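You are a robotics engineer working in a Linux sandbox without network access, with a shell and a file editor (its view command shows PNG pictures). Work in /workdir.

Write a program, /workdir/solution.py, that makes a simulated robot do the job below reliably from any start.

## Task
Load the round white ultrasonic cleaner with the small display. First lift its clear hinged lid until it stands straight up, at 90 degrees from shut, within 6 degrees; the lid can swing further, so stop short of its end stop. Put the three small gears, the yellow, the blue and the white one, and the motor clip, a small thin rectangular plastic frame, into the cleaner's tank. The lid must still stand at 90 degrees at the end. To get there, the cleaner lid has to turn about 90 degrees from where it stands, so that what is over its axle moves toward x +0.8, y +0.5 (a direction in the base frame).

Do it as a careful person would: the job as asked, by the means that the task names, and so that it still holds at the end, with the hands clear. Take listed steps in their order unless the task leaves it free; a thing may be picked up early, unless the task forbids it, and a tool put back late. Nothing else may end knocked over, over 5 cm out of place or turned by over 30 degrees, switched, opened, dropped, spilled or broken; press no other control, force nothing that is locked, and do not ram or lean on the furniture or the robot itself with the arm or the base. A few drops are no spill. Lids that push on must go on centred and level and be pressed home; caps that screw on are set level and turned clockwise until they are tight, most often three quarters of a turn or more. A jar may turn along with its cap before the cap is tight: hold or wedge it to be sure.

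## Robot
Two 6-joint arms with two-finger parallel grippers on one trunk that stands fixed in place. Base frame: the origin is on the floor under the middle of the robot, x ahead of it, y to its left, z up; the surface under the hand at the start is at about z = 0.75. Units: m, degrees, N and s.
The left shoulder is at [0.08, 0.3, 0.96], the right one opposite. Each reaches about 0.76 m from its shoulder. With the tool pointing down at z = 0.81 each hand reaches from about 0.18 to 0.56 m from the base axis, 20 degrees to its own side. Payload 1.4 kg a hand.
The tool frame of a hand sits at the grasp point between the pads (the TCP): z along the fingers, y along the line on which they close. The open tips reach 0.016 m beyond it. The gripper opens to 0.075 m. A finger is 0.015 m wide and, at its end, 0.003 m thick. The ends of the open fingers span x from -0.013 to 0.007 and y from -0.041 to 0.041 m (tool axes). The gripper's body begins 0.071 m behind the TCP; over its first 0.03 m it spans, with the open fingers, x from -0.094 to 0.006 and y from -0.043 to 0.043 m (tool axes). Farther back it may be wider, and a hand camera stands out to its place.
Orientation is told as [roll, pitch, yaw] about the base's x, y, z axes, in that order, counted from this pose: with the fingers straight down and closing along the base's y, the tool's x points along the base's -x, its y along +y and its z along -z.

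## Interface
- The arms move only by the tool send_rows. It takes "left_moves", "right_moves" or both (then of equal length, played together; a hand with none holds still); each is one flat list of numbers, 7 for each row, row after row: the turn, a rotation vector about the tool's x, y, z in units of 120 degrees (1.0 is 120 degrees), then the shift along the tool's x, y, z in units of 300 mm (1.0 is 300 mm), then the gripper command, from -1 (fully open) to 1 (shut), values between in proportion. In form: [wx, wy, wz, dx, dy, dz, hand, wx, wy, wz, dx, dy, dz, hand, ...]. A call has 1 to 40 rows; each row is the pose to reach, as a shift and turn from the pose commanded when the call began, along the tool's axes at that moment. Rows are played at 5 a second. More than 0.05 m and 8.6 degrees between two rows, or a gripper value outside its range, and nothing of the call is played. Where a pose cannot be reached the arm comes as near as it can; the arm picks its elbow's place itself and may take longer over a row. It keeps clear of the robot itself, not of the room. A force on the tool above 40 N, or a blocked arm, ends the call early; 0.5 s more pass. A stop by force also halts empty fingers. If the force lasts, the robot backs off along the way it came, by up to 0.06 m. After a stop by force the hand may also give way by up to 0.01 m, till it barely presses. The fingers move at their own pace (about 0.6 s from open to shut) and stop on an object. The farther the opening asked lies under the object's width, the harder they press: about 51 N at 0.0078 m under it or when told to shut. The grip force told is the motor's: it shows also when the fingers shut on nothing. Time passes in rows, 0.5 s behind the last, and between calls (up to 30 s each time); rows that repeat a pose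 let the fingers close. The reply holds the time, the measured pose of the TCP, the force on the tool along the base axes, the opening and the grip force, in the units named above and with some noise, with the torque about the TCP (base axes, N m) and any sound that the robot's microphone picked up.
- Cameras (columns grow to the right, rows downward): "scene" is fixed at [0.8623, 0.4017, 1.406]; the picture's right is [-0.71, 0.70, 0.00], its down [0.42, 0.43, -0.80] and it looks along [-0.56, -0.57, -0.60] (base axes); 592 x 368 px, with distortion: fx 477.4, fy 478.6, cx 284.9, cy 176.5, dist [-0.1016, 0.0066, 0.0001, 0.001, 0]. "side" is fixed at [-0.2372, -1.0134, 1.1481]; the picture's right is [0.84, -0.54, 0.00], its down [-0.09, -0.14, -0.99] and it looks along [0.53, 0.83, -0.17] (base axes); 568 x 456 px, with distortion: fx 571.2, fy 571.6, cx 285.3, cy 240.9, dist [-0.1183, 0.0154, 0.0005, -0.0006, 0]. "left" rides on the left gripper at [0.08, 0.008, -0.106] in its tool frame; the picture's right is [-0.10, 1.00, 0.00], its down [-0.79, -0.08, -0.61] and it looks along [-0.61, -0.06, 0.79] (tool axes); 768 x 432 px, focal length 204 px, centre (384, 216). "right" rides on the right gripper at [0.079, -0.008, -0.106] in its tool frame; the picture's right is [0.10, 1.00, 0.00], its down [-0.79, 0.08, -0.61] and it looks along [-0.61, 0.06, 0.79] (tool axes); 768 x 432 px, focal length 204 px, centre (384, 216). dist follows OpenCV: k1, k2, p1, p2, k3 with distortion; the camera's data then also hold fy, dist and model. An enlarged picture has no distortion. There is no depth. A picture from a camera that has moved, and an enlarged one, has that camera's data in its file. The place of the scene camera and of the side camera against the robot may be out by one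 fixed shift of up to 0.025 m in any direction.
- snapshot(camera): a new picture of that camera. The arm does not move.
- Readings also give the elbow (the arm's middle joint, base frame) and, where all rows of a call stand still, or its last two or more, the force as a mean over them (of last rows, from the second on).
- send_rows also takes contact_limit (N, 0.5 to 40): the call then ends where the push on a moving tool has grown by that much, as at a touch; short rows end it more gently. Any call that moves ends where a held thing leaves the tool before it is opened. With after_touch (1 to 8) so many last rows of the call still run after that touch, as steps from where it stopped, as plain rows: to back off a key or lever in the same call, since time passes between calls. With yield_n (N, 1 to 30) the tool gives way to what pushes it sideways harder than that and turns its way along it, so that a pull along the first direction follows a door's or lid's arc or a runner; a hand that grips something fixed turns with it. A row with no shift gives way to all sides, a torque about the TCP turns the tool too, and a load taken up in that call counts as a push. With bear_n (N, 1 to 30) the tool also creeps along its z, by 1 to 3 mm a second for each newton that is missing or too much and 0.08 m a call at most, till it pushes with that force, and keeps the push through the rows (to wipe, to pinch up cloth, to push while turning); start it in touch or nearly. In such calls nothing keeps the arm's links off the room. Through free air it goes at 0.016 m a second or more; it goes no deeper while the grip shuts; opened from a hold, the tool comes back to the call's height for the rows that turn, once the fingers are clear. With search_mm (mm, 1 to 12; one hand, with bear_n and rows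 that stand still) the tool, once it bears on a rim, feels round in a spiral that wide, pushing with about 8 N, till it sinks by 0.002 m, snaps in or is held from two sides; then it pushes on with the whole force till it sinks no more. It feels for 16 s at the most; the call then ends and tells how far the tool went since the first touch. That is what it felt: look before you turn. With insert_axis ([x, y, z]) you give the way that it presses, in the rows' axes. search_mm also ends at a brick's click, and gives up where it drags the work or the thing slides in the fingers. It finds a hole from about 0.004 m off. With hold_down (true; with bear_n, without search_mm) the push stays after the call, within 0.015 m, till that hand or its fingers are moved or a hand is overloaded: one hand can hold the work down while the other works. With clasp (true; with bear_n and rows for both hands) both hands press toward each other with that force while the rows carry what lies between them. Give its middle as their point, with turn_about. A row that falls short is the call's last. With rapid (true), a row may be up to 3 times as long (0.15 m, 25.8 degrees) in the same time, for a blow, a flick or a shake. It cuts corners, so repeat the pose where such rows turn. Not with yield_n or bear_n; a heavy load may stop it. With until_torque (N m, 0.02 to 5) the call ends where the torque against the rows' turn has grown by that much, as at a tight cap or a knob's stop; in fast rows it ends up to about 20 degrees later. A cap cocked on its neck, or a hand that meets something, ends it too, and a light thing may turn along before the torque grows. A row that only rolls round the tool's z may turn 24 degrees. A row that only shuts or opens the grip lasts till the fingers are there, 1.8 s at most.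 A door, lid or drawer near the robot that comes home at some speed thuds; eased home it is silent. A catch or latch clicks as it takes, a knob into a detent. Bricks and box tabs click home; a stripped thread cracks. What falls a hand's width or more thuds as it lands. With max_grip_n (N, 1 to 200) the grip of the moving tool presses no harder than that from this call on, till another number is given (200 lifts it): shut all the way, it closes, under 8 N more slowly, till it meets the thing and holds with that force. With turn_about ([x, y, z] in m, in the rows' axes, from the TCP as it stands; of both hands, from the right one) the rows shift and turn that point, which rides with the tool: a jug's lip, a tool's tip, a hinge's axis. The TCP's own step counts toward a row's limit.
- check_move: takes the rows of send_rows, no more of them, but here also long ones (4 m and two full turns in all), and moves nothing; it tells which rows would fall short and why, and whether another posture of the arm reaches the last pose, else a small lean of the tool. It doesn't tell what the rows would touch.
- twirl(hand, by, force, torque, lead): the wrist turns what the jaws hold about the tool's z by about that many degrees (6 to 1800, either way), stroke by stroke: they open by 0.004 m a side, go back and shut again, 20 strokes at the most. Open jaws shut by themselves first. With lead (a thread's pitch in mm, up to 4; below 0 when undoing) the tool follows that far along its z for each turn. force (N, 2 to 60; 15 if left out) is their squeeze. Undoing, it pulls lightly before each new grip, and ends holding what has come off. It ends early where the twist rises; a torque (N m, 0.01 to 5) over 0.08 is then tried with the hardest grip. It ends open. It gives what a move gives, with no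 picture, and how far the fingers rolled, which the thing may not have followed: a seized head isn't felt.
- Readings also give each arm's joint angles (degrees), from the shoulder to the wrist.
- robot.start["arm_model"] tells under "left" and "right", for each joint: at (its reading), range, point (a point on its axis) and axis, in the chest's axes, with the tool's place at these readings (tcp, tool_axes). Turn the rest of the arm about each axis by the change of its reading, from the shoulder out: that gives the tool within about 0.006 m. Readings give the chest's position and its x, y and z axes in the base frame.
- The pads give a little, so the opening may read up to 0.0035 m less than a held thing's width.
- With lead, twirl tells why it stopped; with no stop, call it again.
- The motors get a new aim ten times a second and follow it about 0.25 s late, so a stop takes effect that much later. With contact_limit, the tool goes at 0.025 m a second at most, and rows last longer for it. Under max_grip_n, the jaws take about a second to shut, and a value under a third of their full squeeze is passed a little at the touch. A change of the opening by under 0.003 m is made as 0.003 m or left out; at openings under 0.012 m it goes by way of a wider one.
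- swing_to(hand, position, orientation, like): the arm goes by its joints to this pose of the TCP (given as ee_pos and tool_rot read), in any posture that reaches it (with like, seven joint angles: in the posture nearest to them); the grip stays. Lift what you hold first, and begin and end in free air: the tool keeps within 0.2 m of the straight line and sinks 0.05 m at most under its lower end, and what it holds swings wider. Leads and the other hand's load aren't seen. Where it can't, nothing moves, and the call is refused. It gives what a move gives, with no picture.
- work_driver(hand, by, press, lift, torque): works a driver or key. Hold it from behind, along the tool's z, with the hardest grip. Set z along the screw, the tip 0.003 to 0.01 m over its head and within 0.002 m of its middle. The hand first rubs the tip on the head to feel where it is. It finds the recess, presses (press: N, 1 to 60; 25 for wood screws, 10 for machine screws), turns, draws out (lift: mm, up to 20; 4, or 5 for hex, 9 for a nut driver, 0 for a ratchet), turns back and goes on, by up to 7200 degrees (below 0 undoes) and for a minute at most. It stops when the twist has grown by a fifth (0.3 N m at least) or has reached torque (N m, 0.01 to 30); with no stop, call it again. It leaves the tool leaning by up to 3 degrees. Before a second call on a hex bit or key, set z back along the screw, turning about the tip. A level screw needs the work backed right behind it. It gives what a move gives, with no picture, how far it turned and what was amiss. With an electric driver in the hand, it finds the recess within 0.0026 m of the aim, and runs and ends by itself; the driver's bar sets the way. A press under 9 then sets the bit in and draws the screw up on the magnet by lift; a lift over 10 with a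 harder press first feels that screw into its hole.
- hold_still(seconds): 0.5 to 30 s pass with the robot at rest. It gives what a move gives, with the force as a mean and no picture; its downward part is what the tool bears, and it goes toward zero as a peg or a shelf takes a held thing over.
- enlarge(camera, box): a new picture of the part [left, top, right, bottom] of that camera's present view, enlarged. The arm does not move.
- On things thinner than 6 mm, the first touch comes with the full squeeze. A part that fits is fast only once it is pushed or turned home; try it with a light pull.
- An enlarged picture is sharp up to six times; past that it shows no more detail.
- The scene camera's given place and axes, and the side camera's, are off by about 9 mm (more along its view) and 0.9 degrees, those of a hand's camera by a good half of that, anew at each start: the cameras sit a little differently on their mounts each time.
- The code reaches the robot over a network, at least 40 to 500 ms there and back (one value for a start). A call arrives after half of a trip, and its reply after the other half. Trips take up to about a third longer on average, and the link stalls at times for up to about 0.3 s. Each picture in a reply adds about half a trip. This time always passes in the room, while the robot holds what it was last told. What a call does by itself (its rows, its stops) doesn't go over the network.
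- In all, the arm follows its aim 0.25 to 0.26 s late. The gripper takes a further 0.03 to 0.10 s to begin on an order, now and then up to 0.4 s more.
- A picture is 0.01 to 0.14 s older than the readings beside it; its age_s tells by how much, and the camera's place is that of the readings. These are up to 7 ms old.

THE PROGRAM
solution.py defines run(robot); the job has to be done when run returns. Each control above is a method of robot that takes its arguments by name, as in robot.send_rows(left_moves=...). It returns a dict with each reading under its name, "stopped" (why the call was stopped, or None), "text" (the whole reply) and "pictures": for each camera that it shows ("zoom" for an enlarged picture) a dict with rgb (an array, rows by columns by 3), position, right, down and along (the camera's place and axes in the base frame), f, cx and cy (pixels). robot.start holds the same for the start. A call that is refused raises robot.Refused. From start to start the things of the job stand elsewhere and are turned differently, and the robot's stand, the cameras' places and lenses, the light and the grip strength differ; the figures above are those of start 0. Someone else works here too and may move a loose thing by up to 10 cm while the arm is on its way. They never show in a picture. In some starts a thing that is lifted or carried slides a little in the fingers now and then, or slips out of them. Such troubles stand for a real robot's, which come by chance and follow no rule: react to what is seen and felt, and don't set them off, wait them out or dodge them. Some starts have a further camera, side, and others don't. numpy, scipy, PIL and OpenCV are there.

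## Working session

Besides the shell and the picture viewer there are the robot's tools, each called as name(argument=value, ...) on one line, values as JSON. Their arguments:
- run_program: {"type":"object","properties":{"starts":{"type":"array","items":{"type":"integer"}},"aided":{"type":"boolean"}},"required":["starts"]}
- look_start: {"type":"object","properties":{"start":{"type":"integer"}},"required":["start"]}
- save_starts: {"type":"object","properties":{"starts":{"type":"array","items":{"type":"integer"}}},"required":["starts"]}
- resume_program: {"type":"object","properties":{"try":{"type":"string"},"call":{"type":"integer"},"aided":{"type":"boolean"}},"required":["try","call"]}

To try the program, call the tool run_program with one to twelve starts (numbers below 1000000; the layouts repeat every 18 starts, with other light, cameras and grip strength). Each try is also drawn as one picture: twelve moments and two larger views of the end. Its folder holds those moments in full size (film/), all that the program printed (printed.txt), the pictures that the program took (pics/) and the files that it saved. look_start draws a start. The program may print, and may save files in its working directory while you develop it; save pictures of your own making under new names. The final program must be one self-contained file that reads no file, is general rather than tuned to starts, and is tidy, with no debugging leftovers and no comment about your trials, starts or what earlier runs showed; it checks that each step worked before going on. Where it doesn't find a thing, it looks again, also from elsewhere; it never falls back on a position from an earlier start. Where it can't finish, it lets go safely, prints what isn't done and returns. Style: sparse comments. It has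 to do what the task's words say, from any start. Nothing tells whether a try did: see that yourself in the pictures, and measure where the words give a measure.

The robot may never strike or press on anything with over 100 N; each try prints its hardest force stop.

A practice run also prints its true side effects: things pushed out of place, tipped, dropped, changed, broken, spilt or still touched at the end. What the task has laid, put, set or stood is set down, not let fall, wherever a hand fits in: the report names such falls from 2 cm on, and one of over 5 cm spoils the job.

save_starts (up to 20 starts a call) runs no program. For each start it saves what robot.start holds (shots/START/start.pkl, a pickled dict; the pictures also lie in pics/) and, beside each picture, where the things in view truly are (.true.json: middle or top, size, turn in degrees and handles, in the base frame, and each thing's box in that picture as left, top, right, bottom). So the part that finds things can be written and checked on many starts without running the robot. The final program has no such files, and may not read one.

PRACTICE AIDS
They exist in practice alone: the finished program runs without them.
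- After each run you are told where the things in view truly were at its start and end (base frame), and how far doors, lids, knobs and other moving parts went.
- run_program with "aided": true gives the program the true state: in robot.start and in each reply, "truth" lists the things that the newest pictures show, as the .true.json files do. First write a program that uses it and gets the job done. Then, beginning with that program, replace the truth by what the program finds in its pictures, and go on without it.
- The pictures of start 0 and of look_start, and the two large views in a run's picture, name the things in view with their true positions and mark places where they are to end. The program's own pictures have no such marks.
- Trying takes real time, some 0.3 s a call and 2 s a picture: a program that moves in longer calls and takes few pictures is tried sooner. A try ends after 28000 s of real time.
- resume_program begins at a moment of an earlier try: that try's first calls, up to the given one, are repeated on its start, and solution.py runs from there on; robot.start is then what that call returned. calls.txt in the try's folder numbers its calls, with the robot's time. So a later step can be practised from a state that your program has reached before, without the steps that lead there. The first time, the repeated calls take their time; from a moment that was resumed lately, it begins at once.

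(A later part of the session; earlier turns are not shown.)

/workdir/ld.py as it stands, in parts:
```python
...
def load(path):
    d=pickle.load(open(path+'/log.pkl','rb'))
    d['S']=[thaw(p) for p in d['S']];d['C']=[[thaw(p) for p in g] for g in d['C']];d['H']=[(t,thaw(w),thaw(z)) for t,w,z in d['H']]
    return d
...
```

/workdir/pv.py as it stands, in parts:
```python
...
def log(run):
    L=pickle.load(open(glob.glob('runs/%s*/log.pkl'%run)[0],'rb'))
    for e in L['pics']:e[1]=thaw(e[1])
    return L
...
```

```bash
cd /workdir && cat src/b_calib.py; cat dev.py tracer.py
```

```text
# Errors of one arm: its joints' offsets, sag and play, the camera's mount, and the places of its base and its tool.
OFFSET, SAG, PLAY, MOUNT, BASE, TOOL = slice(0, 6), slice(6, 10), 10, slice(11, 17), slice(17, 23), slice(23, 26)
ERROR_MEAN = np.r_[[0] * 6, -0.02, -0.012, -0.07, -0.07, -0.002, [0] * 15]
ERROR_SIZE = np.r_[[0.04] * 6, 0.006, 0.008, 0.015, 0.04, 0.0005, np.repeat([0.005, 0.01, 0.006, 0.01, 0.003], 3)]
VIEW_SLACK = np.array([0.0005] * 3 + [0.0018] * 3)


class Model:
    """Where one hand and its camera truly are, given the joint readings."""

    def __init__(self, chain):
        self.chain = chain
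        self.errors, self.expected = ERROR_MEAN.copy(), ERROR_MEAN.copy()
        self.last_way = np.zeros(6)
        self.tips_seen = []

    def loads(self, q, last_way=None):
        """The levers of the hand's weight about the joints that sag, and the side of its play that each joint is on."""
        p, rot, points, axes = self.chain.frames(q)
        levers = np.cross(axes, (p + rot @ [-0.03, 0, -0.09])[..., None, :] - points)[..., 2]
        return levers[..., 1:5], np.clip((self.last_way if last_way is None else last_way) + levers / 0.004, -1, 1)

    def frames(self, q, last_way=None):
        e = self.errors
        levers, sides = self.loads(q, last_way)
        bent = q + e[OFFSET] + e[PLAY] * sides
        bent[..., 1:5] += e[SAG] * levers
        p, rot, points, axes = self.chain.frames(bent)
        lean, foot = turn(e[BASE][3:]), self.chain.points[0]
        shift = foot + e[BASE][:3] - lean @ foot
        return (p + rot @ e[TOOL]) @ lean.T + shift, lean @ rot, points @ lean.T + shift, axes @ lean.T

    def solve(self, p, rot, q=None):
        return self.chain.solve(p, rot, q, self.frames)

    def mount(self, errors=None):
        e = (self.errors if errors is None else errors)[MOUNT]
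        return self.camera_place + e[:3], turn(e[3:]) @ self.camera_axes

    def camera(self, q, last_way=None):
        """The camera's place and axes, and how they change with the errors."""
        p, rot, points, axes = self.frames(q, last_way)
        place, mounted = self.mount()
        place = p + rot @ place
        jac = np.zeros((6, len(ERROR_SIZE)))
        jac[:, OFFSET] = self.chain.jacobian(place, points, axes)
        levers, sides = self.loads(q, last_way)
        jac[:, SAG] = jac[:, 1:5] * levers
        jac[:, PLAY] = jac[:, OFFSET] @ sides
        jac[:, MOUNT] = np.kron(np.eye(2), rot)
        jac[:3, TOOL], jac[:, BASE] = rot, np.eye(6)
        jac[:3, BASE][:, 3:] = -skew(place - self.chain.points[0])
        return place, rot @ mounted, jac

    def tip_misses(self, errors):
        """How far the fingertips are seen from where the mount puts them, in standard errors."""
        place, axes = self.mount(errors)
        local = (np.array([tip for tip, _ in self.tips_seen]) - place) @ axes
        return (local[:, :2] / local[:, 2:] - [ray[:2] for _, ray in self.tips_seen]).ravel() / 0.0008


class View:
    """One standpoint of a hand's camera."""

    def __init__(self, model, q, opening):
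        self.model, self.q, self.last_way, self.opening = model, q, model.last_way, opening
        self.slack = np.zeros(6)
        self.links = 0
        self.update()

    def update(self):
        place, axes, self.jac = self.model.camera(self.q, self.last_way)
        self.place, self.axes = place + self.slack[:3], turn(self.slack[3:]) @ axes

    def on_plane(self, rays, z=TABLE):
        d = rays @ self.axes.T
        return self.place + d * (z - self.place[2]) / np.minimum(d[..., 2:], -1e-3)


def chroma(rgb):
    v = np.log(rgb.astype(np.float32) + 6)
    return np.stack([v[..., 0] - v[..., 1], v[..., 1] - v[..., 2]], -1)


class Picture:
    """A picture, seen from its view's best known camera pose."""

    def __init__(self, data, view):
        self.rgb, self.view = np.ascontiguousarray(data["rgb"]), view
        self.k = np.array([[data["f"], 0, data["cx"] - 0.5], [0, data["f"], data["cy"] - 0.5], [0, 0, 1]])

    def project(self, points):
        local = (points - self.view.place) @ self.view.axes
        return local[..., :2] / np.maximum(local[..., 2:], 1e-4) * self.k[0, 0] + self.k[:2, 2]

    def rays(self, uv):
        return np.concatenate([(uv - self.k[:2, 2]) / self.k[0, 0], np.ones(uv.shape[:-1] + (1,))], -1)

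    def sample(self, image, points, outside=np.nan):
        """Values of an image of this picture at a two-dimensional array of points."""
        uv = np.clip(self.project(points), -9, 9999).astype(np.float32)
        return cv2.remap(np.asarray(image, np.float32), uv[..., 0], uv[..., 1], cv2.INTER_LINEAR, borderValue=[outside] * 3)

    @cached_property
    def hidden(self):
        """Where the hand is in the way."""
        place, axes = self.view.model.mount()
        mask = np.zeros(self.rgb.shape[:2], np.uint8)
        for part in hand_parts(self.view.opening):
            local = ((part[:, None] + 0.002 * np.vstack([np.eye(3), -np.eye(3)])).reshape(-1, 3) - place) @ axes
            uv = local[:, :2] / local[:, 2:] * self.k[0, 0] + self.k[:2, 2]
            cv2.fillConvexPoly(mask, cv2.convexHull(np.round(uv).astype(np.int32)), 1)
        return mask > 0

    @cached_property
    def shade(self):
        grey = cv2.GaussianBlur(self.rgb[..., :2].mean(2, dtype=np.float32), (0, 0), 0.7)
        return np.where(self.hidden, np.nan, np.log(grey + 10)).astype(np.float32)

    @property
    @lru_cache(2)
    def tint(self):
        """Red over green and green over blue, against the table's."""
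        return chroma(cv2.GaussianBlur(self.rgb.astype(np.float32), (0, 0), 1.1)) - self.view.model.wood

    @property
    @lru_cache(2)
    def foreign(self):
        """From 0 on bare table to 1 on anything of another colour."""
        red, green = np.moveaxis(self.tint, -1, 0)
        off = np.maximum(np.abs(red - 0.35 * green) / 0.1, np.abs(green) / 0.2) + 2 * (self.shade < 3.5)
        return np.where(self.hidden, np.nan, np.clip(off - 0.5, 0, 1)).astype(np.float32)

    @cached_property
    def wood(self):
        return cv2.medianBlur((self.foreign < 0.5).astype(np.uint8), 3)


def bare_table(pictures):
    """A grid on the table's plane, and where the pictures show wood; with no pictures, everywhere."""
    grid = plane_grid((0.5, 0), 0.4, TABLE_STEP, TABLE)
    wood = np.array([p.sample(p.wood, grid) for p in pictures]).reshape(-1, *grid.shape[:2])
    return grid, (wood > 0.9).sum(0) >= np.maximum(min(2, len(wood)), 0.3 * np.isfinite(wood).sum(0))


def wood_colour(pictures, earlier):
    """The commonest warm tint in a camera's pictures, where the other camera's earlier ones show the table."""
    grid, bare = bare_table(earlier)
    tints = np.vstack([p.sample(chroma(cv2.blur(p.rgb, (5, 5))), grid)[bare] for p in pictures])
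    counts, red, green = np.histogram2d(*tints.T, bins=60, range=[[-0.15, 0.5], [0.2, 0.7]])
    i, j = np.unravel_index(ndimage.gaussian_filter(counts, 2).argmax(), counts.shape)
    return np.float32([red[i:i + 2].mean(), green[j:j + 2].mean()])


def find_fingertips(pictures):
    """Each open fingertip and its ray: the fingers are what stays dark while the view changes."""
    first = pictures[0]
    place, axes = first.view.model.mount()
    steady = np.sort([p.rgb[..., 0] for p in pictures], 0)[-2]
    seen = []
    for side in (-1, 1):
        tip = np.array([0.0055, side * (first.view.opening / 2 + 0.0015), 0.016])
        local = (tip - place) @ axes
        corner = np.round((first.k @ local)[:2] / local[2]).astype(int) - 45
        patch = steady[corner[1]:corner[1] + 100, corner[0]:corner[0] + 90]
        patch = cv2.resize(patch, None, fx=4, fy=4, interpolation=cv2.INTER_LINEAR)
        level = cv2.threshold(patch, 0, 1, cv2.THRESH_OTSU)[0]
        labels, _ = ndimage.label(patch < level)
        finger = labels == np.bincount(labels[-1], minlength=2)[1:].argmax() + 1
        rows, columns = np.nonzero(finger)
        if len(rows) and rows.min() > 0:
            apex = np.array([columns[rows < rows.min() + 6].mean(), rows.min()])
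            seen.append((tip, first.rays(corner + (apex + 0.5) / 4 - 0.5)))
    return seen


class Calibration:
    """Finds the arms' errors from the table's grain, matched between views of the hands' cameras."""

    def __init__(self, models):
        self.models, self.views, self.links, self.anchors = models, [], [], {}
        self.sift = cv2.SIFT_create(2500, contrastThreshold=0.01, edgeThreshold=15)

    def find_features(self, picture):
        view, step = picture.view, 0.0007
        height = view.place[2] - TABLE
        ahead = view.axes[:, 2] * [1, 1, 0]
        grid = plane_grid(view.place + 0.6 * height * ahead, min(0.28, 0.06 + 1.1 * height), step, TABLE)
        usable = picture.sample(picture.wood, grid) > 0.9
        distance = np.linalg.norm(grid - view.place, axis=-1)
        depth = (grid - view.place) @ view.axes[:, 2]
        usable &= (depth * distance / (height * picture.k[0, 0]) < 0.0025) & (distance < 2.3 * height)
        grey = np.log(picture.sample(picture.rgb.sum(2, dtype=np.float32), grid, 0) + 15)
        weight = usable.astype(np.float32)
        grey -= cv2.GaussianBlur(grey * weight, (0, 0), 8) / (cv2.GaussianBlur(weight, (0, 0), 8) + 1e-6)
        grey = np.clip(128 + 500 * grey * weight, 0, 255).astype(np.uint8)
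        found = self.sift.detect(grey, cv2.erode(usable.astype(np.uint8), np.ones((9, 9))))
        upright = [cv2.KeyPoint(*k.pt, k.size, 0, k.response, k.octave) for k in {k.pt: k for k in found}.values()]
        view.rays, view.looks, view.focal = np.zeros((0, 3)), None, picture.k[0, 0]
        if len(upright) > 20:
            upright, view.looks = self.sift.compute(grey, upright)
            spots = grid[0, 0] + np.array([[k.pt[1], k.pt[0], 0] for k in upright]) * step
            view.rays = picture.rays(picture.project(spots))

    def match(self, a, b, reach):
        pa, pb = a.on_plane(a.rays)[:, :2], b.on_plane(b.rays)[:, :2]
        unlike = (a.looks ** 2).sum(1)[:, None] + (b.looks ** 2).sum(1) - 2 * a.looks @ b.looks.T
        apart = np.hypot(pa[:, :1] - pb[:, 0], pa[:, 1:] - pb[:, 1])
        unlike[apart > max(reach, 0.02)] = 1e9
        best, rows = unlike.argmin(1), np.arange(len(pa))
        first = unlike[rows, best].copy()
        unlike[rows, best] = 1e9
        i = np.flatnonzero((first < 0.6 * unlike.min(1)) & (first < 1.2e5) & (apart[rows, best] < reach))
        if len(i) < 15:
            return
        _, agree = cv2.findHomography(pa[i], pb[best[i]], cv2.RANSAC, 0.001)
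        i = i[agree.ravel() > 0] if agree is not None else []
        if len(i) >= 15:
            i = np.random.default_rng(0).permutation(i)[:70]
            self.links.append((a, b, a.rays[i], b.rays[best[i]]))

    def add(self, picture):
        view = picture.view
        self.find_features(picture)
        if view.looks is None:
            return
        tree = cKDTree(view.on_plane(view.rays))
        shared = [np.isfinite(tree.query(v.on_plane(v.rays), distance_upper_bound=0.01)[0]).sum() for v in self.views]
        settled = sum(v.model is view.model and v.links > 0 for v in self.views) >= 5
        for n in np.argsort(shared)[::-1][:7]:
            if shared[n] > 30:
                self.match(view, self.views[n], 0.012 if settled else 0.045)
        self.views.append(view)
        self.adjust()
        sound = [link for link in self.links if np.median(np.abs(self.transfer(*link)[0])) < 1]
        if len(sound) < len(self.links):
            self.links = sound
            self.adjust()
        for v in self.views:
            v.links = sum(v in link[:2] for link in self.links)
        if len(self.anchors) > 1:
            self.hold_frame()

    def fix_frame(self):
        self.anchors = self.anchors or {v: v.place for v in self.views if v.links}

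    def hold_frame(self):
        """Slide both arms' bases till the first views lie where they did, so that what they showed stays valid."""
        now, then = np.array([(v.place, place) for v, place in self.anchors.items()]).swapaxes(0, 1) * [1, 1, 0]
        spread = now - now.mean(0)
        twist = np.cross(spread, then).sum(0) / (spread ** 2).sum()
        for m in self.models:
            step = np.r_[(then - now).mean(0) + np.cross(twist, m.chain.points[0] - now.mean(0)), twist]
            m.errors[BASE] += step
            m.expected[BASE] += step
        for v in self.views:
            v.update()

    @staticmethod
    def transfer(a, b, rays_a, rays_b):
        """Pixel misses in view b of table points of view a, and their change with both poses."""
        spots = a.on_plane(rays_a)
        da, db = spots - a.place, spots - b.place
        local = db @ b.axes
        flat = local[:, :2] / local[:, 2:]
        lens = np.concatenate([np.broadcast_to(np.eye(2), (len(flat), 2, 2)), -flat[..., None]], 2)
        lens = b.focal * lens / local[:, 2, None, None] @ b.axes.T
        slide = lens @ (np.eye(3) - (da / da[:, 2:])[..., None] * UP)
        jac = np.concatenate([slide, -slide @ skew(da), -lens, lens @ skew(db)], 2)
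        return b.focal * (flat - rays_b[:, :2]), jac

    def adjust(self):
        n = len(ERROR_SIZE)
        sizes = np.r_[np.tile(ERROR_SIZE, len(self.models)), np.tile(VIEW_SLACK, len(self.views))]
        means = np.concatenate([m.expected for m in self.models] + [np.zeros(6 * len(self.views))])
        first = n * len(self.models)
        slot = {v: slice(6 * i, 6 * i + 6) for i, v in enumerate(self.views)}
        for soft in (8, 3, 1, 0.6, 0.5, 0.5):
            poses = np.zeros((6 * len(self.views), len(sizes)))
            poses[:, first:] = np.eye(len(poses))
            for v in self.views:
                poses[slot[v], n * self.models.index(v.model):][:, :n] = v.jac
            normal, pull = np.zeros((len(poses), len(poses))), np.zeros(len(poses))
            for a, b, rays_a, rays_b in self.links:
                miss, jac = self.transfer(a, b, rays_a, rays_b)
                weight = np.repeat(1.5 / (1 + (miss ** 2).sum(1) / soft ** 2) ** 2, 2)
                index, jac = np.r_[slot[a], slot[b]], jac.reshape(-1, 12)
                normal[np.ix_(index, index)] += jac.T * weight @ jac
                pull[index] += jac.T @ (weight * miss.ravel())
            values = np.concatenate([m.errors for m in self.models] + [v.slack for v in self.views])
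            trust = sizes ** -2.0
            trust[first:] /= np.repeat(1 + (values[first:] ** 2 * trust[first:]).reshape(-1, 6).sum(1) / 12, 6)
            normal = poses.T @ normal @ poses + np.diag(trust)
            pull = poses.T @ pull + (values - means) * trust
            for i, m in enumerate(self.models):
                if m.tips_seen:
                    miss = m.tip_misses(m.errors)
                    jac = np.array([m.tip_misses(m.errors + d) - miss for d in 1e-6 * np.eye(n)]) / 1e-6
                    normal[n * i:n * i + n, n * i:n * i + n] += jac @ jac.T
                    pull[n * i:n * i + n] += jac @ miss
            values -= np.linalg.solve(normal, pull)
            for i, m in enumerate(self.models):
                m.errors = values[n * i:n * i + n].copy()
            for v in self.views:
                v.slack = values[first:][slot[v]].copy()
                v.update()


import pickle, types, time
np.set_printoptions(precision=1, suppress=True, linewidth=200)
def freeze(p):
    v=p.view
    return dict(jpg=cv2.imencode('.png',p.rgb)[1],k=p.k,place=v.place,axes=v.axes,q=v.q,opening=v.opening,mount=v.model.mount(),links=v.links,nominal=(v.model.camera_place,v.model.camera_axes),wood=getattr(v.model,'wood',None),slack=v.slack)
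def thaw(d):
    p=Picture.__new__(Picture);p.rgb=cv2.imdecode(d['jpg'],1);p.k=d['k']
    m=types.SimpleNamespace(mount=lambda:d['mount'],camera_place=d['nominal'][0],camera_axes=d['nominal'][1],wood=d.get('wood'))
    p.view=View.__new__(View);p.view.__dict__.update(place=d['place'],axes=d['axes'],q=d['q'],opening=d['opening'],model=m,links=d['links'],slack=d.get('slack'));return p


import sys, traceback
LOG=dict(pics=[],events=[],truth={});LINES=[]
def say(*a):
    LINES.append(' '.join(str(x) for x in a))
def wrap(owner,name,after):
    old=getattr(owner,name) if not isinstance(owner,dict) else owner[name]
    def new(*a,**k):
        r=old(*a,**k);after(r,*a,**k);return r
    if isinstance(owner,dict): owner[name]=new
    else: setattr(owner,name,new)
def callers():
    f=sys._getframe(2);out=[]
    while f:
        if f.f_code.co_name not in('new','<module>','run','callers'):out.append(f.f_code.co_name)
        f=f.f_back
    return '<'.join(out[:3])
def ang(R): return 'y%.0f t%.0f l%.0f'%(heading(np.cross(R[:,1],UP)),np.degrees(np.arctan2(-R[2,0],-R[2,2])),np.degrees(np.arcsin(R[2,1])))
JOB=[None]
def cl():
    c=JOB[0].room.cleaner
    return None if c is None else (c.pose.copy(),c.angle)
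def on_look(r,arm,w): LOG['pics'].append([callers(),r,cl(),len(LINES),dict(LOG['truth'])])
wrap(Arm,'look',on_look)
def on_read(r,arm,reply):
    for t in reply.get('truth') or []:
        if t['name'] in('spur gear','motor clip','cleaner lid','ultrasonic cleaner'): LOG['truth'][t['name'],t.get('size',[0])[0]]=t
    if reply.get('stopped'): say('  STOP',reply['stopped'][:90],reply[arm.side+'_ft_force'])
wrap(Arm,'read',on_read)
def on_go(r,arm,p,rot,speed,opening=None):
    say('   go',callers(),'miss',(p-arm.pose()[0])*1000,'F',arm.reply[arm.side+'_ft_force'],'w%.1f'%(arm.opening*1000),'t%.0f'%arm.reply['clock'])
wrap(Arm,'go',on_go)
LOG['moves']=[]
_play=Arm.play
def play(arm,aims,**k):
    q0,a0=arm.q.copy(),arm.aim.copy()
    try: _play(arm,aims,**k)
    finally:
        LOG['moves'].append((arm.side,callers(),q0,a0,np.array(aims),arm.q.copy(),arm.reply['clock'],arm.opening,arm.reply[arm.side+'_ft_force'],len(LINES)))
        if np.abs(aims[-1]-arm.q).max()>np.radians(2.8) and not arm.reply['stopped']: say('  LAG',len(aims),np.degrees(aims[-1]-arm.q),'q',np.degrees(arm.q),arm.reply['text'][:300].replace('\n',' | '))
Arm.play=play
wrap(Scout,'find_in_tank',lambda r,j,p:say('  tank#%d'%(len(LOG['pics'])-1),'let go',(p-j.room.cleaner.floor)*1000,'new',None if r is None else (r-j.room.cleaner.floor)[:2]*1000))
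wrap(Arm,'set_jaws',lambda r,arm,o,*a,**k:say('   jaws %.1f -> %.1f'%(o*1000,arm.opening*1000),arm.reply[arm.side+'_grip_force'],'N'))
wrap(Arm,'drift',lambda r,arm,p:say('   drift',r*1000,'links',arm.view.links))
wrap(Room,'route',lambda r,*a:len(r)>1 and say('   via',len(r)-1))
wrap(Scout,'survey',lambda r,j,arm:j.pictures[-1].view is arm.view and LOG['pics'][-1][0].startswith('survey') and not LINES[-1:]==['x'] and not any(l.startswith('survey '+arm.side) for l in LINES) and say('survey',arm.side,[p.view.links for p in j.pictures],'tips',len(arm.model.tips_seen)))
wrap(Cleaner,'fit',lambda r,c,pics:say(' fit',np.array(r),c.pose[:3]*1000,np.degrees(c.pose[3:])))
wrap(Cleaner,'shift_seen',lambda r,c,p:say('   shift',callers()[:12],None if r is None else r@c.axes*1000))
def on_lid(r,c,p,shift):
    k=r.argmax();say('   lidview#%d %.1f score %.1f rival %.1f'%(len(LOG['pics'])-1,LID_ANGLES[k],r[k],r[np.abs(LID_ANGLES-LID_ANGLES[k])>6].max()),(p.view.place-c.middle)@c.axes*100)
wrap(Cleaner,'lid_scores',on_lid)
wrap(globals(),'locate',lambda r,pic,name,c,h:say('  locate#%d'%(len(LOG['pics'])-1),name,'%.2f'%r.score,r.place[:2]*1000,'off',(r.place-c)[:2]*1000,'links',JOB[0].scout.pictures[-1].view.links,'el %.0f'%np.degrees(np.arcsin(unit(pic.view.place-c)[2])),'z%.0f'%(c[2]*1000)))
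wrap(globals(),'plan_lid',lambda r,room,arm,g:say(' lidplan',arm.side,'%.1f'%r[0],None if r[1] is None else r[1][[0,-1]].ravel()))
for nm in('plan_grasp','plan_placing'):
    wrap(globals(),nm,lambda r,room,arm,*a,nm=nm,**k:say(' ',nm,arm.side,None if r is None else 'cost %.1f gap %.0f open %.0f %s'%(r.cost,r.gap*1000,r.opening*1000,ang(r.rot))))
wrap(Scout,'measure_lid',lambda r,j,*a:say('LID %.1f'%j.room.cleaner.angle,'true',LOG['truth'].get(('cleaner lid',0),{}).get('now')))
wrap(Job,'swing_lid',lambda r,j,arm,st:say('KIN %s %.1f'%(arm.side,j.room.cleaner.angle)))
_init=Trouble.__init__
def _t(self,*a): say('TROUBLE',a[0].replace('the arm was stopped: stopped in','').replace('the ','')[:70],callers());_init(self,*a)
Trouble.__init__=_t
_ji=Job.__init__
def _j(self,robot): JOB[0]=self;_ji(self,robot)
Job.__init__=_j
_run=run
def run(robot):
    t=time.process_time()
    try: _run(robot)
    except Exception: print(traceback.format_exc()[-1500:]);say(traceback.format_exc())
    finally:
        j=JOB[0];print('clock %.0f cpu %.0f pics %d'%(max(a.reply['clock'] for a in j.arms),time.process_time()-t,len(LOG['pics'])),'mb',__import__('resource').getrusage(0).ru_maxrss//1024,[l[:48].replace('TROUBLE ','') for l in LINES if l.startswith(('TROUBLE','LID','KIN'))][:12])
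        for e in LOG['pics']: e[1]=freeze(e[1])
        LOG['errors']=[a.model.errors for a in j.arms];LOG['cleaner']=cl()
        pickle.dump(LOG,open('log.pkl','wb'));open('trace.txt','w').write('\n'.join(LINES)+'\n')
```

```bash
cd /workdir && python3 ev.py 014_start36 | cut -c1-200 | tail -90; cat ev.py pv.py an8.py
```

```text
112   locate#45 motor clip 1.48 [ 302.4 -163.6] off [ 0.  -0.5] links 7 el 53 z750
115    jaws 0.0 -> 31.4 14.3 N
117   plan_placing right cost 2.9 gap 6 open 36 y118 t15 l-16
    TRUE#46 clip [519  30 882] t17
131 TROUBLE hand does not get to its place close_in<set_down<load
132    jaws 0.0 -> 31.4 14.5 N
136    jaws 36.4 -> 36.5 0.0 N
    TRUE#47 lid 80.5; clip [ 296 -159  753] t0
138   locate#48 motor clip 1.34 [ 301.4 -166.1] off [-1.  -2.5] links 7 el 74 z750
139   plan_grasp right cost 0.3 gap 27 open 49 y-43 t10 l0
141   locate#50 motor clip 1.37 [ 300.9 -166.1] off [-0.5  0. ] links 7 el 53 z750
144    jaws 0.0 -> 31.7 14.8 N
146   plan_placing right cost 2.9 gap 8 open 37 y-50 t25 l16
    TRUE#51 clip [520  32 882] t23
160 TROUBLE hand does not get to its place close_in<set_down<load
161    jaws 0.0 -> 31.7 14.3 N
165    jaws 36.7 -> 36.5 0.0 N
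    TRUE#52 lid 80.2; clip [ 295 -162  753] t0
167   locate#53 motor clip 1.51 [ 299.9 -168.6] off [-1.  -2.5] links 7 el 69 z750
168   plan_grasp right cost 0.3 gap 19 open 50 y-37 t10 l-0
170   locate#55 motor clip 1.25 [ 299.4 -168.6] off [-0.5  0. ] links 7 el 53 z750
173    jaws 0.0 -> 31.7 13.1 N
175   plan_placing right cost 3.1 gap 6 open 37 y-51 t15 l15
    TRUE#56 clip [509  41 882] t16
189 TROUBLE hand does not get to its place close_in<set_down<load
190    jaws 0.0 -> 31.7 13.3 N
194    jaws 36.7 -> 36.7 0.1 N
    TRUE#57 lid 79.3; clip [ 294 -165  753] t0
196   locate#58 motor clip 1.37 [ 299.4 -172.1] off [ 0.  -3.5] links 7 el 68 z750
197   plan_grasp right cost 0.3 gap 13 open 48 y-32 t10 l0
199   locate#60 motor clip 1.24 [ 297.9 -172.1] off [-1.5  0. ] links 7 el 53 z750
202    jaws 0.0 -> 31.7 14.1 N
204   plan_placing right cost 3.0 gap 7 open 37 y116 t27 l-15
    TRUE#61 clip [509  45 883] t23
218 TROUBLE hand does not get to its place close_in<set_down<load
219    jaws 0.0 -> 31.7 13.5 N
223    jaws 36.7 -> 36.5 0.1 N
    TRUE#62 lid 77.7; clip [ 291 -169  753] t0
225   locate#63 motor clip 1.50 [ 296.9 -175.6] off [-1.  -3.5] links 7 el 76 z750
226   plan_grasp right cost 0.3 gap 18 open 49 y-26 t5 l0
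228   locate#65 motor clip 1.01 [ 297.4 -173.6] off [0.5 2. ] links 7 el 57 z750
231    jaws 0.0 -> 31.9 13.1 N
233   plan_placing right cost 3.2 gap 7 open 37 y-52 t16 l16
    TRUE#66 lid 79.6; clip [514  41 883] t20
247 TROUBLE hand does not get to its place close_in<set_down<load
248    jaws 0.0 -> 31.9 12.7 N
252    jaws 36.9 -> 37.0 0.0 N
    TRUE#67 clip [ 290 -169  753] t0
254   locate#68 motor clip 1.35 [ 296.4 -174.6] off [-1. -1.] links 7 el 70 z750
255   plan_grasp right cost 0.3 gap 17 open 49 y-26 t5 l0
257   locate#70 motor clip 1.06 [ 296.4 -175.1] off [ 0.  -0.5] links 7 el 57 z750
260    jaws 0.0 -> 31.7 13.5 N
262   plan_placing right cost 3.1 gap 5 open 37 y120 t10 l-16
    TRUE#71 clip [522  24 882] t16
274   LAG 7 [ 0.2  2.   1.3  3.1 -0.1  0.1] q [ 36.2  55.9  60.3  41.7  78.9 -83.6] clock: 905.8 | left_ee_pos: [0.3967, 0.3, 0.8854] | left_tool_rot: [-0
277 TROUBLE hand does not get to its place close_in<set_down<load
278    jaws 0.0 -> 31.7 13.9 N
282    jaws 36.7 -> 36.5 0.2 N
    TRUE#72 lid 76.9; clip [ 291 -172  753] t0
284   locate#73 motor clip 1.29 [ 297.9 -176.6] off [ 1.5 -1.5] links 7 el 67 z750
285   plan_grasp right cost 0.3 gap 19 open 49 y-27 t5 l0
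287   locate#75 motor clip 1.15 [ 296.9 -177.1] off [-1.  -0.5] links 7 el 57 z750
290    jaws 0.0 -> 31.7 15.0 N
292   plan_placing right cost 3.2 gap 4 open 37 y122 t15 l-14
    TRUE#76 clip [510  32 883] t18
306 TROUBLE hand does not get to its place close_in<set_down<load
307    jaws 0.0 -> 31.7 14.8 N
311    jaws 36.7 -> 36.5 0.1 N
    TRUE#77 lid 75.5; clip [ 291 -174  753] t0
317 LID 75.0 true 75.5
318  lidplan right 0.1 [75.  0. 45.  0. 90.  0. 45.  0.]
320 TROUBLE cleaner is not where it was cleaner_shift<swing_lid<raise_lid
322  fit 65.34744091627853 [511.2  24.6 839.5] [  1.   -2.4 210.2]
325  fit 69.54073425742216 [511.1  24.6 839.7] [  1.3  -2.2 210.5]
330 LID 68.0 true 75.5
331  lidplan right 0.2 [68.  0. 45.  0. 90.  0. 45.  0.]
335    jaws 0.0 -> 0.0 17.5 N
336 TROUBLE fingers missed lid's tab swing_lid<raise_lid<attempt
337    jaws 44.0 -> 43.7 0.0 N
341 LID 74.5 true 75.5
342  lidplan right 0.1 [74.5  0.  45.   0.  90.   0.  45.   0. ]
348    jaws 0.0 -> 25.9 5.5 N
349    jaws 44.0 -> 43.9 0.0 N
351 KIN right 89.3
    TRUE#92 lid 90.3
354   LAG 36 [-0.4 -2.3  5.4 -3.1 -0.5  0.1] q [27.2 53.1 22.3 77.2 81.5 97.2] clock: 1199.6 | left_ee_pos: [0.3967, 0.3, 0.8854] | left_tool_rot: [-0.5, 
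355   LAG 8 [-0.4 -2.3  5.4 -3.1 -0.5  0.1] q [27.2 53.1 22.3 77.2 81.5 97.2] clock: 1202.2 | left_ee_pos: [0.3967, 0.3, 0.8854] | left_tool_rot: [-0.5, 0
356 TROUBLE arm did not follow send<follow<travel
359 LID 89.0 true 90.3
360 
"""ev.py RUN [from to]: trace with true changes of things woven in"""
import sys,glob,pickle,numpy as np
run=sys.argv[1];d=glob.glob('runs/%s*/'%run)[0]
L=pickle.load(open(d+'log.pkl','rb'));T=open(d+'trace.txt').read().split('\n')
NM={.018:'yellow',.015:'blue',.016:'white',.032:'clip',0:'lid',.132:'cleaner'}
last=None;notes={}
for i,e in enumerate(L['pics']):
    s={NM.get(k[1],k):(v['centre'], v.get('now'),v.get('tilt')) for k,v in e[4].items()}
    if last:
        ch={k:v for k,v in s.items() if k not in last or abs((v[1] or 0)-(last[k][1] or 0))>0.25 or (k!='lid' and np.abs(np.subtract(v[0],last[k][0])).max()>0.0015)}
        if ch: notes.setdefault(e[3],[]).append('TRUE#%d '%i+'; '.join('%s %s'%(k,v[1] if k=='lid' else '%s t%s'%(np.round(np.array(v[0])*1000).astype(int),v[2])) for k,v in ch.items()))
    last=s
a,b=(int(sys.argv[2]),int(sys.argv[3])) if len(sys.argv)>3 else (0,9999)
skip=('   go','   via','   shift','   drift','   lidview') if len(sys.argv)<=3 or len(sys.argv)>4 else ()
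for n,l in enumerate(T):
    if not a<=n<b: continue
    for x in notes.get(n,[]): print('   ',x)
    if not (skip and l.startswith(skip)): print(n,l[:150])
"""pv.py RUN name idx... : sheet of logged pictures"""
import sys
from ld import *
def log(run):
    L=pickle.load(open(glob.glob('runs/%s*/log.pkl'%run)[0],'rb'))
    for e in L['pics']:e[1]=thaw(e[1])
    return L
if __name__=='__main__':
    L=log(sys.argv[1])
    if len(sys.argv)==2:
        print(' '.join('%d:%s'%(i,e[0].replace('look_at','Z').replace('look<','W<').split('<')[0]+'.'+e[0].split('<')[1][:7]) for i,e in enumerate(L['pics'])))
    else:
        ims=[]
        for i in map(int,sys.argv[4:]):
            im=L['pics'][i][1].rgb.copy();cv2.putText(im,str(i),(5,30),0,1,(255,0,0),2);ims.append(im)
        sheet('a',ims,int(sys.argv[2]),float(sys.argv[3]))
import sys
from pv import *
run=sys.argv[1]
L=log(run)
s=pickle.load(open('shots/0/start.pkl','rb'))
import types
def models(L,start):
    ms=[]
    for side,e in zip(('right','left'),L['errors']):
        m=Model(Chain(start['arm_model'][side],np.array(start['chest position']),np.eye(3)));m.errors=e;ms.append(m)
    return ms
ms=models(L,s)
c=Cleaner((0,0),0);c.pose,c.angle=L['cleaner']
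def side(p):
    return int(np.argmin([np.linalg.norm(m.frames(p.view.q)[0]+m.frames(p.view.q)[1]@p.view.model.mount()[0]-p.view.place) for m in ms]))
for i in map(int,sys.argv[2:]):
    a,b=L['pics'][i-1][1],L['pics'][i][1]
    sa,sb=side(a),side(b)
    m=ms[sb]
    print(i,'arms',sa,sb,'q',np.degrees(a.view.q),np.degrees(b.view.q),'open',b.view.opening)
    if sa!=sb: continue
    q=np.linspace(a.view.q,b.view.q,30)
    p,rot,j,_=m.frames(q)
    hp=hand_points(b.view.opening)
    d=c.distance(carried(p,rot,hp));dl=c.distance(link_points(j))
    k=np.unravel_index(d.argmin(),d.shape);kl=np.unravel_index(dl.argmin(),dl.shape)
    print('   hand',d.min(1)[::3]*1000,'at',k[0],hp[k[1]]*1000,'links',dl.min(1)[::3]*1000,kl,link_points(j)[kl]*1000)
print(c.pose,c.angle)
```

```bash
cd /workdir && python3 ev.py 014_start36 84 135 | cut -c1-200; python3 ev.py 014_start36 351 362; ls runs/014_start36/ runs/014_start36/film; head -5 runs/014_start36/calls.txt
```

```text
84    drift [0.3 0.6 0.3] links 7
85    go close_in<pick<load miss [ 1.7  0.6 -6.6] F [-2.9, -0.5, 9.8] w48.2 t341
86    jaws 0.0 -> 31.4 15.0 N
87    go withdraw<pick<load miss [-0.9  0.6 -1.7] F [0.3, -0.9, -2.6] w31.4 t349
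88   plan_placing right cost 3.0 gap 6 open 36 y-55 t14 l15
    TRUE#41 clip [507  39 882] t16
89    shift cleaner_shif [-0.8 -0.6 -0.6]
90    drift [ 0.1 -0.5  0.1] links 7
91    go set_down<load<fetch miss [0.9 0.1 1.1] F [9.6, 5.9, 1.0] w31.4 t363
92    go close_in<set_down<load miss [-11.2  -8.8 -16.3] F [1.1, 0.3, 3.6] w31.4 t365
93    go close_in<set_down<load miss [-4.3 -4.4 -4.6] F [4.2, 3.3, -0.3] w31.4 t367
94    go close_in<set_down<load miss [-12.2  -9.3 -17.7] F [-0.4, 0.2, 3.4] w31.4 t369
95    go close_in<set_down<load miss [-4.  -2.6 -6.1] F [6.3, 5.4, -1.0] w31.4 t371
96    go close_in<set_down<load miss [-11.2  -7.8 -19.5] F [-1.8, -1.1, 3.0] w31.4 t373
97    go close_in<set_down<load miss [-6.6 -5.1 -6.8] F [-1.2, -2.1, 0.4] w31.4 t375
98    go close_in<set_down<load miss [-12.5  -9.3 -21.2] F [-0.9, -2.5, 3.3] w31.4 t378
99    go close_in<set_down<load miss [-7.7 -5.5 -9. ] F [3.5, 2.4, 0.8] w31.4 t380
100    go close_in<set_down<load miss [-15.9 -11.1 -22.8] F [-2.1, -1.9, 3.3] w31.4 t382
101    go close_in<set_down<load miss [ -7.1  -5.2 -10.9] F [1.6, 2.1, 0.0] w31.4 t384
102 TROUBLE hand does not get to its place close_in<set_down<load
103    jaws 0.0 -> 31.4 14.3 N
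104    go withdraw<recover<attempt miss [0.2 0.1 0.1] F [-8.6, -6.8, -3.1] w31.4 t390
105    go set_down<lay_on_table<recover miss [1.3 0.5 0.7] F [-1.3, 0.1, 0.7] w31.4 t396
106    go close_in<set_down<lay_on_table miss [ 1.6  0.3 -0.9] F [-0.6, 1.2, 3.9] w31.4 t398
107    jaws 36.4 -> 36.5 0.1 N
108    go withdraw<set_down<lay_on_table miss [ 0.3 -0.  -0.7] F [0.2, -0.1, -2.7] w36.5 t404
    TRUE#42 lid 85.5; clip [ 297 -157  753] t0
109   locate#43 motor clip 1.62 [ 302.4 -163.1] off [-3.  -0.5] links 7 el 82 z750
110   plan_grasp right cost 0.4 gap 33 open 48 y-49 t10 l0
111    go pick<load<fetch miss [0.1 0.  0.7] F [-0.4, 0.1, 2.5] w48.5 t417
112   locate#45 motor clip 1.48 [ 302.4 -163.6] off [ 0.  -0.5] links 7 el 53 z750
113    drift [0.1 0.5 0.1] links 7
114    go close_in<pick<load miss [ 2.3  0.4 -6.5] F [-0.1, -0.2, 10.4] w48.2 t424
115    jaws 0.0 -> 31.4 14.3 N
116    go withdraw<pick<load miss [-1.5  2.   0.4] F [0.7, -0.1, -3.1] w31.4 t432
117   plan_placing right cost 2.9 gap 6 open 36 y118 t15 l-16
    TRUE#46 clip [519  30 882] t17
118    shift cleaner_shif [-1.1  0.5  2.4]
119    drift [ 0.5 -0.4 -0.1] links 7
120    go set_down<load<fetch miss [-0.6 -0.6 -1.1] F [0.7, -1.0, 1.8] w31.4 t447
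121    go close_in<set_down<load miss [-11.   -8.3 -14.2] F [4.8, 2.6, 2.7] w31.4 t449
122    go close_in<set_down<load miss [-2.6 -2.8 -1.8] F [4.6, 2.7, -0.7] w31.4 t451
123    go close_in<set_down<load miss [ -9.7  -7.2 -16.2] F [0.1, 0.1, 3.3] w31.4 t454
124    go close_in<set_down<load miss [-1.5 -2.1 -2.9] F [-3.8, -2.3, -0.7] w31.4 t455
125    go close_in<set_down<load miss [-10.   -6.8 -17.4] F [-1.3, 0.0, 3.1] w31.4 t458
126    go close_in<set_down<load miss [-4.2 -2.1 -4.5] F [2.7, 1.2, 0.0] w31.4 t460
127    go close_in<set_down<load miss [-10.8  -7.4 -18.2] F [-6.7, -4.5, 3.1] w31.4 t462
128    go close_in<set_down<load miss [-7.8 -5.7 -6.3] F [5.6, 2.6, 1.1] w31.4 t464
129    go close_in<set_down<load miss [-15.1 -10.7 -20.2] F [-3.4, -2.3, 2.6] w31.4 t466
130    go close_in<set_down<load miss [-7.3 -5.1 -7.7] F [0.2, -0.1, -0.2] w31.4 t468
131 TROUBLE hand does not get to its place close_in<set_down<load
132    jaws 0.0 -> 31.4 14.5 N
133    go withdraw<recover<attempt miss [ 0.2 -0.9 -1.4] F [-6.4, -3.8, -1.3] w31.4 t474
134    go set_down<lay_on_table<recover miss [0.7 1.  1.1] F [-0.7, 0.6, 1.8] w31.4 t483
351 KIN right 89.3
    TRUE#92 lid 90.3
352    shift measure_lid< [-0.1 -0.1 -0.2]
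353    lidview#92 4.0 score 1.3 rival 1.0 [-1.   5.1 29. ]
354   LAG 36 [-0.4 -2.3  5.4 -3.1 -0.5  0.1] q [27.2 53.1 22.3 77.2 81.5 97.2] clock: 1199.6 | left_ee_pos: [0.3967, 0.3, 0.8854] | left_tool_rot: [-0.5, 
355   LAG 8 [-0.4 -2.3  5.4 -3.1 -0.5  0.1] q [27.2 53.1 22.3 77.2 81.5 97.2] clock: 1202.2 | left_ee_pos: [0.3967, 0.3, 0.8854] | left_tool_rot: [-0.5, 0
356 TROUBLE arm did not follow send<follow<travel
357    shift measure_lid< [-0.3  0.4  1.1]
358    lidview#93 89.0 score 1.6 rival 0.6 [ 4.8 -2.3 32.7]
359 LID 89.0 true 90.3
360 
runs/014_start36/:
calls.txt
film
film.png
log.pkl
pics
printed.txt
solution.py
trace.txt

runs/014_start36/film:
00_0s.png
01_67s.png
02_104s.png
03_166s.png
04_207s.png
05_295s.png
06_375s.png
07_519s.png
08_647s.png
09_887s.png
10_1039s.png
11_1214s.png
1 0.3 s enlarge
2 2.7 s send_rows
3 3.2 s enlarge
4 5.8 s send_rows
5 6.2 s enlarge
```

View /workdir/runs/014_start36/film/06_375s.png

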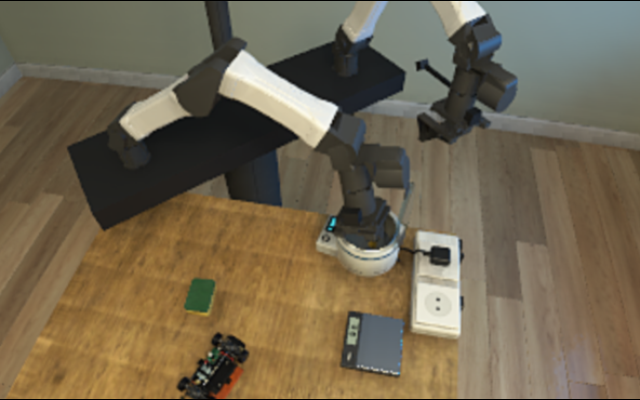

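```bash
cd /workdir && cat > an13.py <<'E'
import sys
from pv import *
L=log(sys.argv[1]);a,b=map(int,sys.argv[2:4])
for m in L['moves']:
    side,cal,q0,a0,aims,q,clock,op,F,line=m
    if a<=line<=b: print(line,cal[:30],'t%.1f'%clock,len(aims),'q',np.degrees(q).round(1),'aim-q',np.degrees(aims[-1]-q).round(1),F)
E
python3 an13.py 014_start36 88 104; python3 an13.py 014_start36 117 124; grep -n " 36[0-9]\.[0-9] s" runs/014_start36/calls.txt
```

```text
89 send<follow<travel t356.5 15 q [ 36.   58.6  36.7  70.2 102.1  90.6] aim-q [ 0.3  1.2 -1.2  0.3  0.5  0.4] [-5.6, -4.9, -1.5]
91 send<follow<go t362.7 8 q [ 36.4  58.9  50.4  56.5 102.4  91.2] aim-q [ 0.1  0.6  0.3 -0.2  0.2 -0. ] [9.6, 5.9, 1.0]
92 send<follow<go t365.1 7 q [ 36.3  59.   53.1  49.6 102.2  90.9] aim-q [ 0.1  1.7  1.1  1.9 -0.1 -0.1] [1.1, 0.3, 3.6]
93 send<follow<go t367.1 5 q [ 36.2  57.7  54.3  51.8 102.   90.9] aim-q [-0.1 -0.2  0.2  1.7 -0.2 -0.3] [4.2, 3.3, -0.3]
94 send<follow<go t369.3 6 q [ 36.1  57.8  55.8  47.7 102.1  90.8] aim-q [-0.2  2.   0.8  2.4  0.1 -0.2] [-0.4, 0.2, 3.4]
95 send<follow<go t371.2 5 q [ 36.   56.4  57.   50.5 102.3  90.6] aim-q [-0.2  0.2 -0.1  1.6  0.1 -0. ] [6.3, 5.4, -1.0]
96 send<follow<go t373.4 6 q [ 36.1  56.5  58.4  46.6 102.3  90.8] aim-q [-0.1  2.4  0.4  2.1 -0.1  0.2] [-1.8, -1.1, 3.0]
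97 send<follow<go t375.3 5 q [ 36.2  55.9  58.6  48.8 102.   91. ] aim-q [-0.2  0.9  0.3  2.  -0.1  0. ] [-1.2, -2.1, 0.4]
98 send<follow<go t377.6 7 q [ 36.2  55.9  59.7  45.6 102.1  90.9] aim-q [-0.1  2.3  1.1  1.8  0.1 -0.2] [-0.9, -2.5, 3.3]
99 send<follow<go t379.5 5 q [ 36.1  54.9  60.6  47.3 102.2  90.8] aim-q [ 0.   0.3  0.2  2.3  0.3 -0.1] [3.5, 2.4, 0.8]
100 send<follow<go t381.9 7 q [ 36.3  55.5  61.   44.1 102.4  90.8] aim-q [-0.   2.1  1.6  2.2  0.2 -0.2] [-2.1, -1.9, 3.3]
101 send<follow<go t384.0 6 q [ 36.2  54.1  62.1  46.8 102.1  90.6] aim-q [ 0.1  0.3  0.6  1.6 -0.2 -0. ] [1.6, 2.1, 0.0]
103 send<set_jaws<recover t385.3 2 q [ 36.2  54.1  62.   46.6 102.1  90.6] aim-q [-0.   0.   0.1  0.2  0.  -0. ] [-4.3, -3.2, 0.4]
103 send<set_jaws<recover t387.2 5 q [ 36.2  54.1  62.   46.6 102.1  90.6] aim-q [-0.   0.   0.1  0.2  0.  -0. ] [-2.3, -2.4, 0.7]
104 send<follow<go t389.6 7 q [ 36.   58.5  37.3  69.5 102.1  90.8] aim-q [-0.   1.2 -1.7  1.1 -0.   0. ] [-8.6, -6.8, -3.1]
118 send<follow<travel t441.8 29 q [ 35.6  58.1  38.   66.7  74.8 -82.4] aim-q [ 0.3  0.3  0.6 -0.5 -0.3 -0.4] [-5.6, -4.6, -0.8]
120 send<follow<go t447.0 7 q [ 35.8  58.2  50.9  53.7  75.  -82.4] aim-q [ 0.1  0.3  1.4 -0.8  0.1 -0.4] [0.7, -1.0, 1.8]
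121 send<follow<go t449.4 7 q [ 35.9  58.5  54.3  46.5  74.9 -82.5] aim-q [ 0.1  1.3  1.4  1.6 -0.1 -0.2] [4.8, 2.6, 2.7]
122 send<follow<go t451.3 5 q [ 35.7  57.2  55.5  49.2  74.9 -82.7] aim-q [ 0.  -0.5  0.5  1.1 -0.4 -0.1] [4.6, 2.7, -0.7]
123 send<follow<go t453.5 6 q [ 35.6  57.3  56.6  45.8  74.8 -82.7] aim-q [-0.1  1.6  1.4  1.  -0.3  0.1] [0.1, 0.1, 3.3]
124 send<follow<go t455.4 5 q [ 35.5  56.   58.   48.   74.6 -82.7] aim-q [-0.2 -0.3  0.2  0.9 -0.   0.1] [-3.8, -2.3, -0.7]
123:123 362.7 s send_rows
124:124 365.1 s send_rows
125:125 367.1 s send_rows
126:126 369.3 s send_rows
```

```bash
cd /workdir && cat ld.py mk.sh; python3 - <<'E'
from ld import *
s=pickle.load(open('shots/0/start.pkl','rb'))
for k,v in s['arm_model']['right'].items(): print(k,np.round(v,4).tolist())
E
ls ex*.py; cat ex5.py
```

```text
import pickle,glob
from lib import *
exec(open('dev.py').read())
def load(path):
    d=pickle.load(open(path+'/log.pkl','rb'))
    d['S']=[thaw(p) for p in d['S']];d['C']=[[thaw(p) for p in g] for g in d['C']];d['H']=[(t,thaw(w),thaw(z)) for t,w,z in d['H']]
    return d
def sheet(name,ims,cols,scale=1):
    ims=[cv2.resize(i,None,fx=scale,fy=scale,interpolation=cv2.INTER_AREA if scale<1 else cv2.INTER_LINEAR) for i in ims]
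    ims=[np.dstack([i]*3) if i.ndim==2 else i for i in ims]
    h=max(i.shape[0] for i in ims);w=max(i.shape[1] for i in ims);rows=-(-len(ims)//cols)
    out=np.zeros((h*rows,w*cols,3),np.uint8)
    for n,i in enumerate(ims): out[n//cols*h:,n%cols*w:][:i.shape[0],:i.shape[1]]=i
    cv2.imwrite('v/'+name+'.png',out[...,::-1])
def live(n,path=None):
    """Pictures of a logged run on a fresh, uncalibrated model."""
    d=load(path or 'runs/006_start%d'%n);s=pickle.load(open(f'shots/{n}/start.pkl','rb'))
    m=Model(Chain(s['arm_model']['right'],np.array(s['chest position']),np.eye(3)))
    v0=d['S'][0].view;m.camera_place,m.camera_axes=v0.model.camera_place,v0.model.camera_axes
    last=v0.q
    groups=[[p] for p in d['S']]+d['C']+[[w,z] for t,w,z in d['H']]
    for g in groups:
        q=g[0].view.q;m.last_way=np.clip(m.last_way+(q-last)/.002,-1,1);last=q
        v=View(m,q,g[0].view.opening)
        for p in g:p.view=v
    d['model']=m;d['all']=[g[0] for g in groups];m.wood=wood_colour(d['S'])
    return d
STARTS=(0,1,2,5,7,12,14,16)
#!/bin/bash
cd /workdir; ./build.sh; cat lib.py dev.py tracer.py $1 > solution.py; python3 -m py_compile solution.py
at [-0.26, 26.81, 0.0, 93.3, 59.9, 90.45, -0.2]
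range [[-148.0, 173.0], [-88.0, 118.0], [0.0, 0.0], [2.0, 175.0], [-88.0, 88.0], [2.0, 178.0], [-118.0, 118.0]]
point [[0.06, -0.3, -0.0409], [0.08, -0.3001, 0.0], [0.08, -0.3001, 0.0], [0.1991, -0.3006, 0.2356], [0.4411, -0.3017, 0.1646], [0.4806, -0.3019, 0.0906], [0.4411, -0.302, 0.0553]]
axis [[0.0, 0.0, 1.0], [0.0045, 1.0, 0.0], [0.0, 0.0, 0.0], [0.0045, 1.0, 0.0], [0.0045, 1.0, 0.0], [-1.0, 0.0045, 0.0002], [-0.0003, -0.0078, -1.0]]
ex1.py
ex2.py
ex3.py
ex4.py
ex5.py
def _r(self):
    self.find_cleaner()
    self.swing_lid(90)
    c=self.room.cleaner;h=c.axes[:,1];u=c.axes[:,0];tab=c.tab(90.)
    for merit in (lambda t:3*np.abs(t@h)+t[:,2],lambda t:3*t[:,2],lambda t:2*t@u):
        arm=self.view(tab-.04*UP,.2,merit);arm.look_at(tab-.05*UP,.1)
    for name in PARTS:
        self.place(name, self.pick(self.find(name)))
        arm=self.view(c.middle-DEPTH*UP,.22,lambda t:6*t[:,2]);arm.look_at(c.middle-DEPTH*UP,.055)
Job.run=_rTraceback (most recent call last):
  File "<stdin>", line 3, in <module>
    return _wrapfunc(a, 'round', decimals=decimals, out=out)
    return _wrapit(obj, method, *args, **kwds)
    result = getattr(arr, method)(*args, **kwds)
numpy._core._exceptions._UFuncOutputCastingError: Cannot cast ufunc 'multiply' output from dtype('float64') to dtype('bool') with casting rule 'same_kind'
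```

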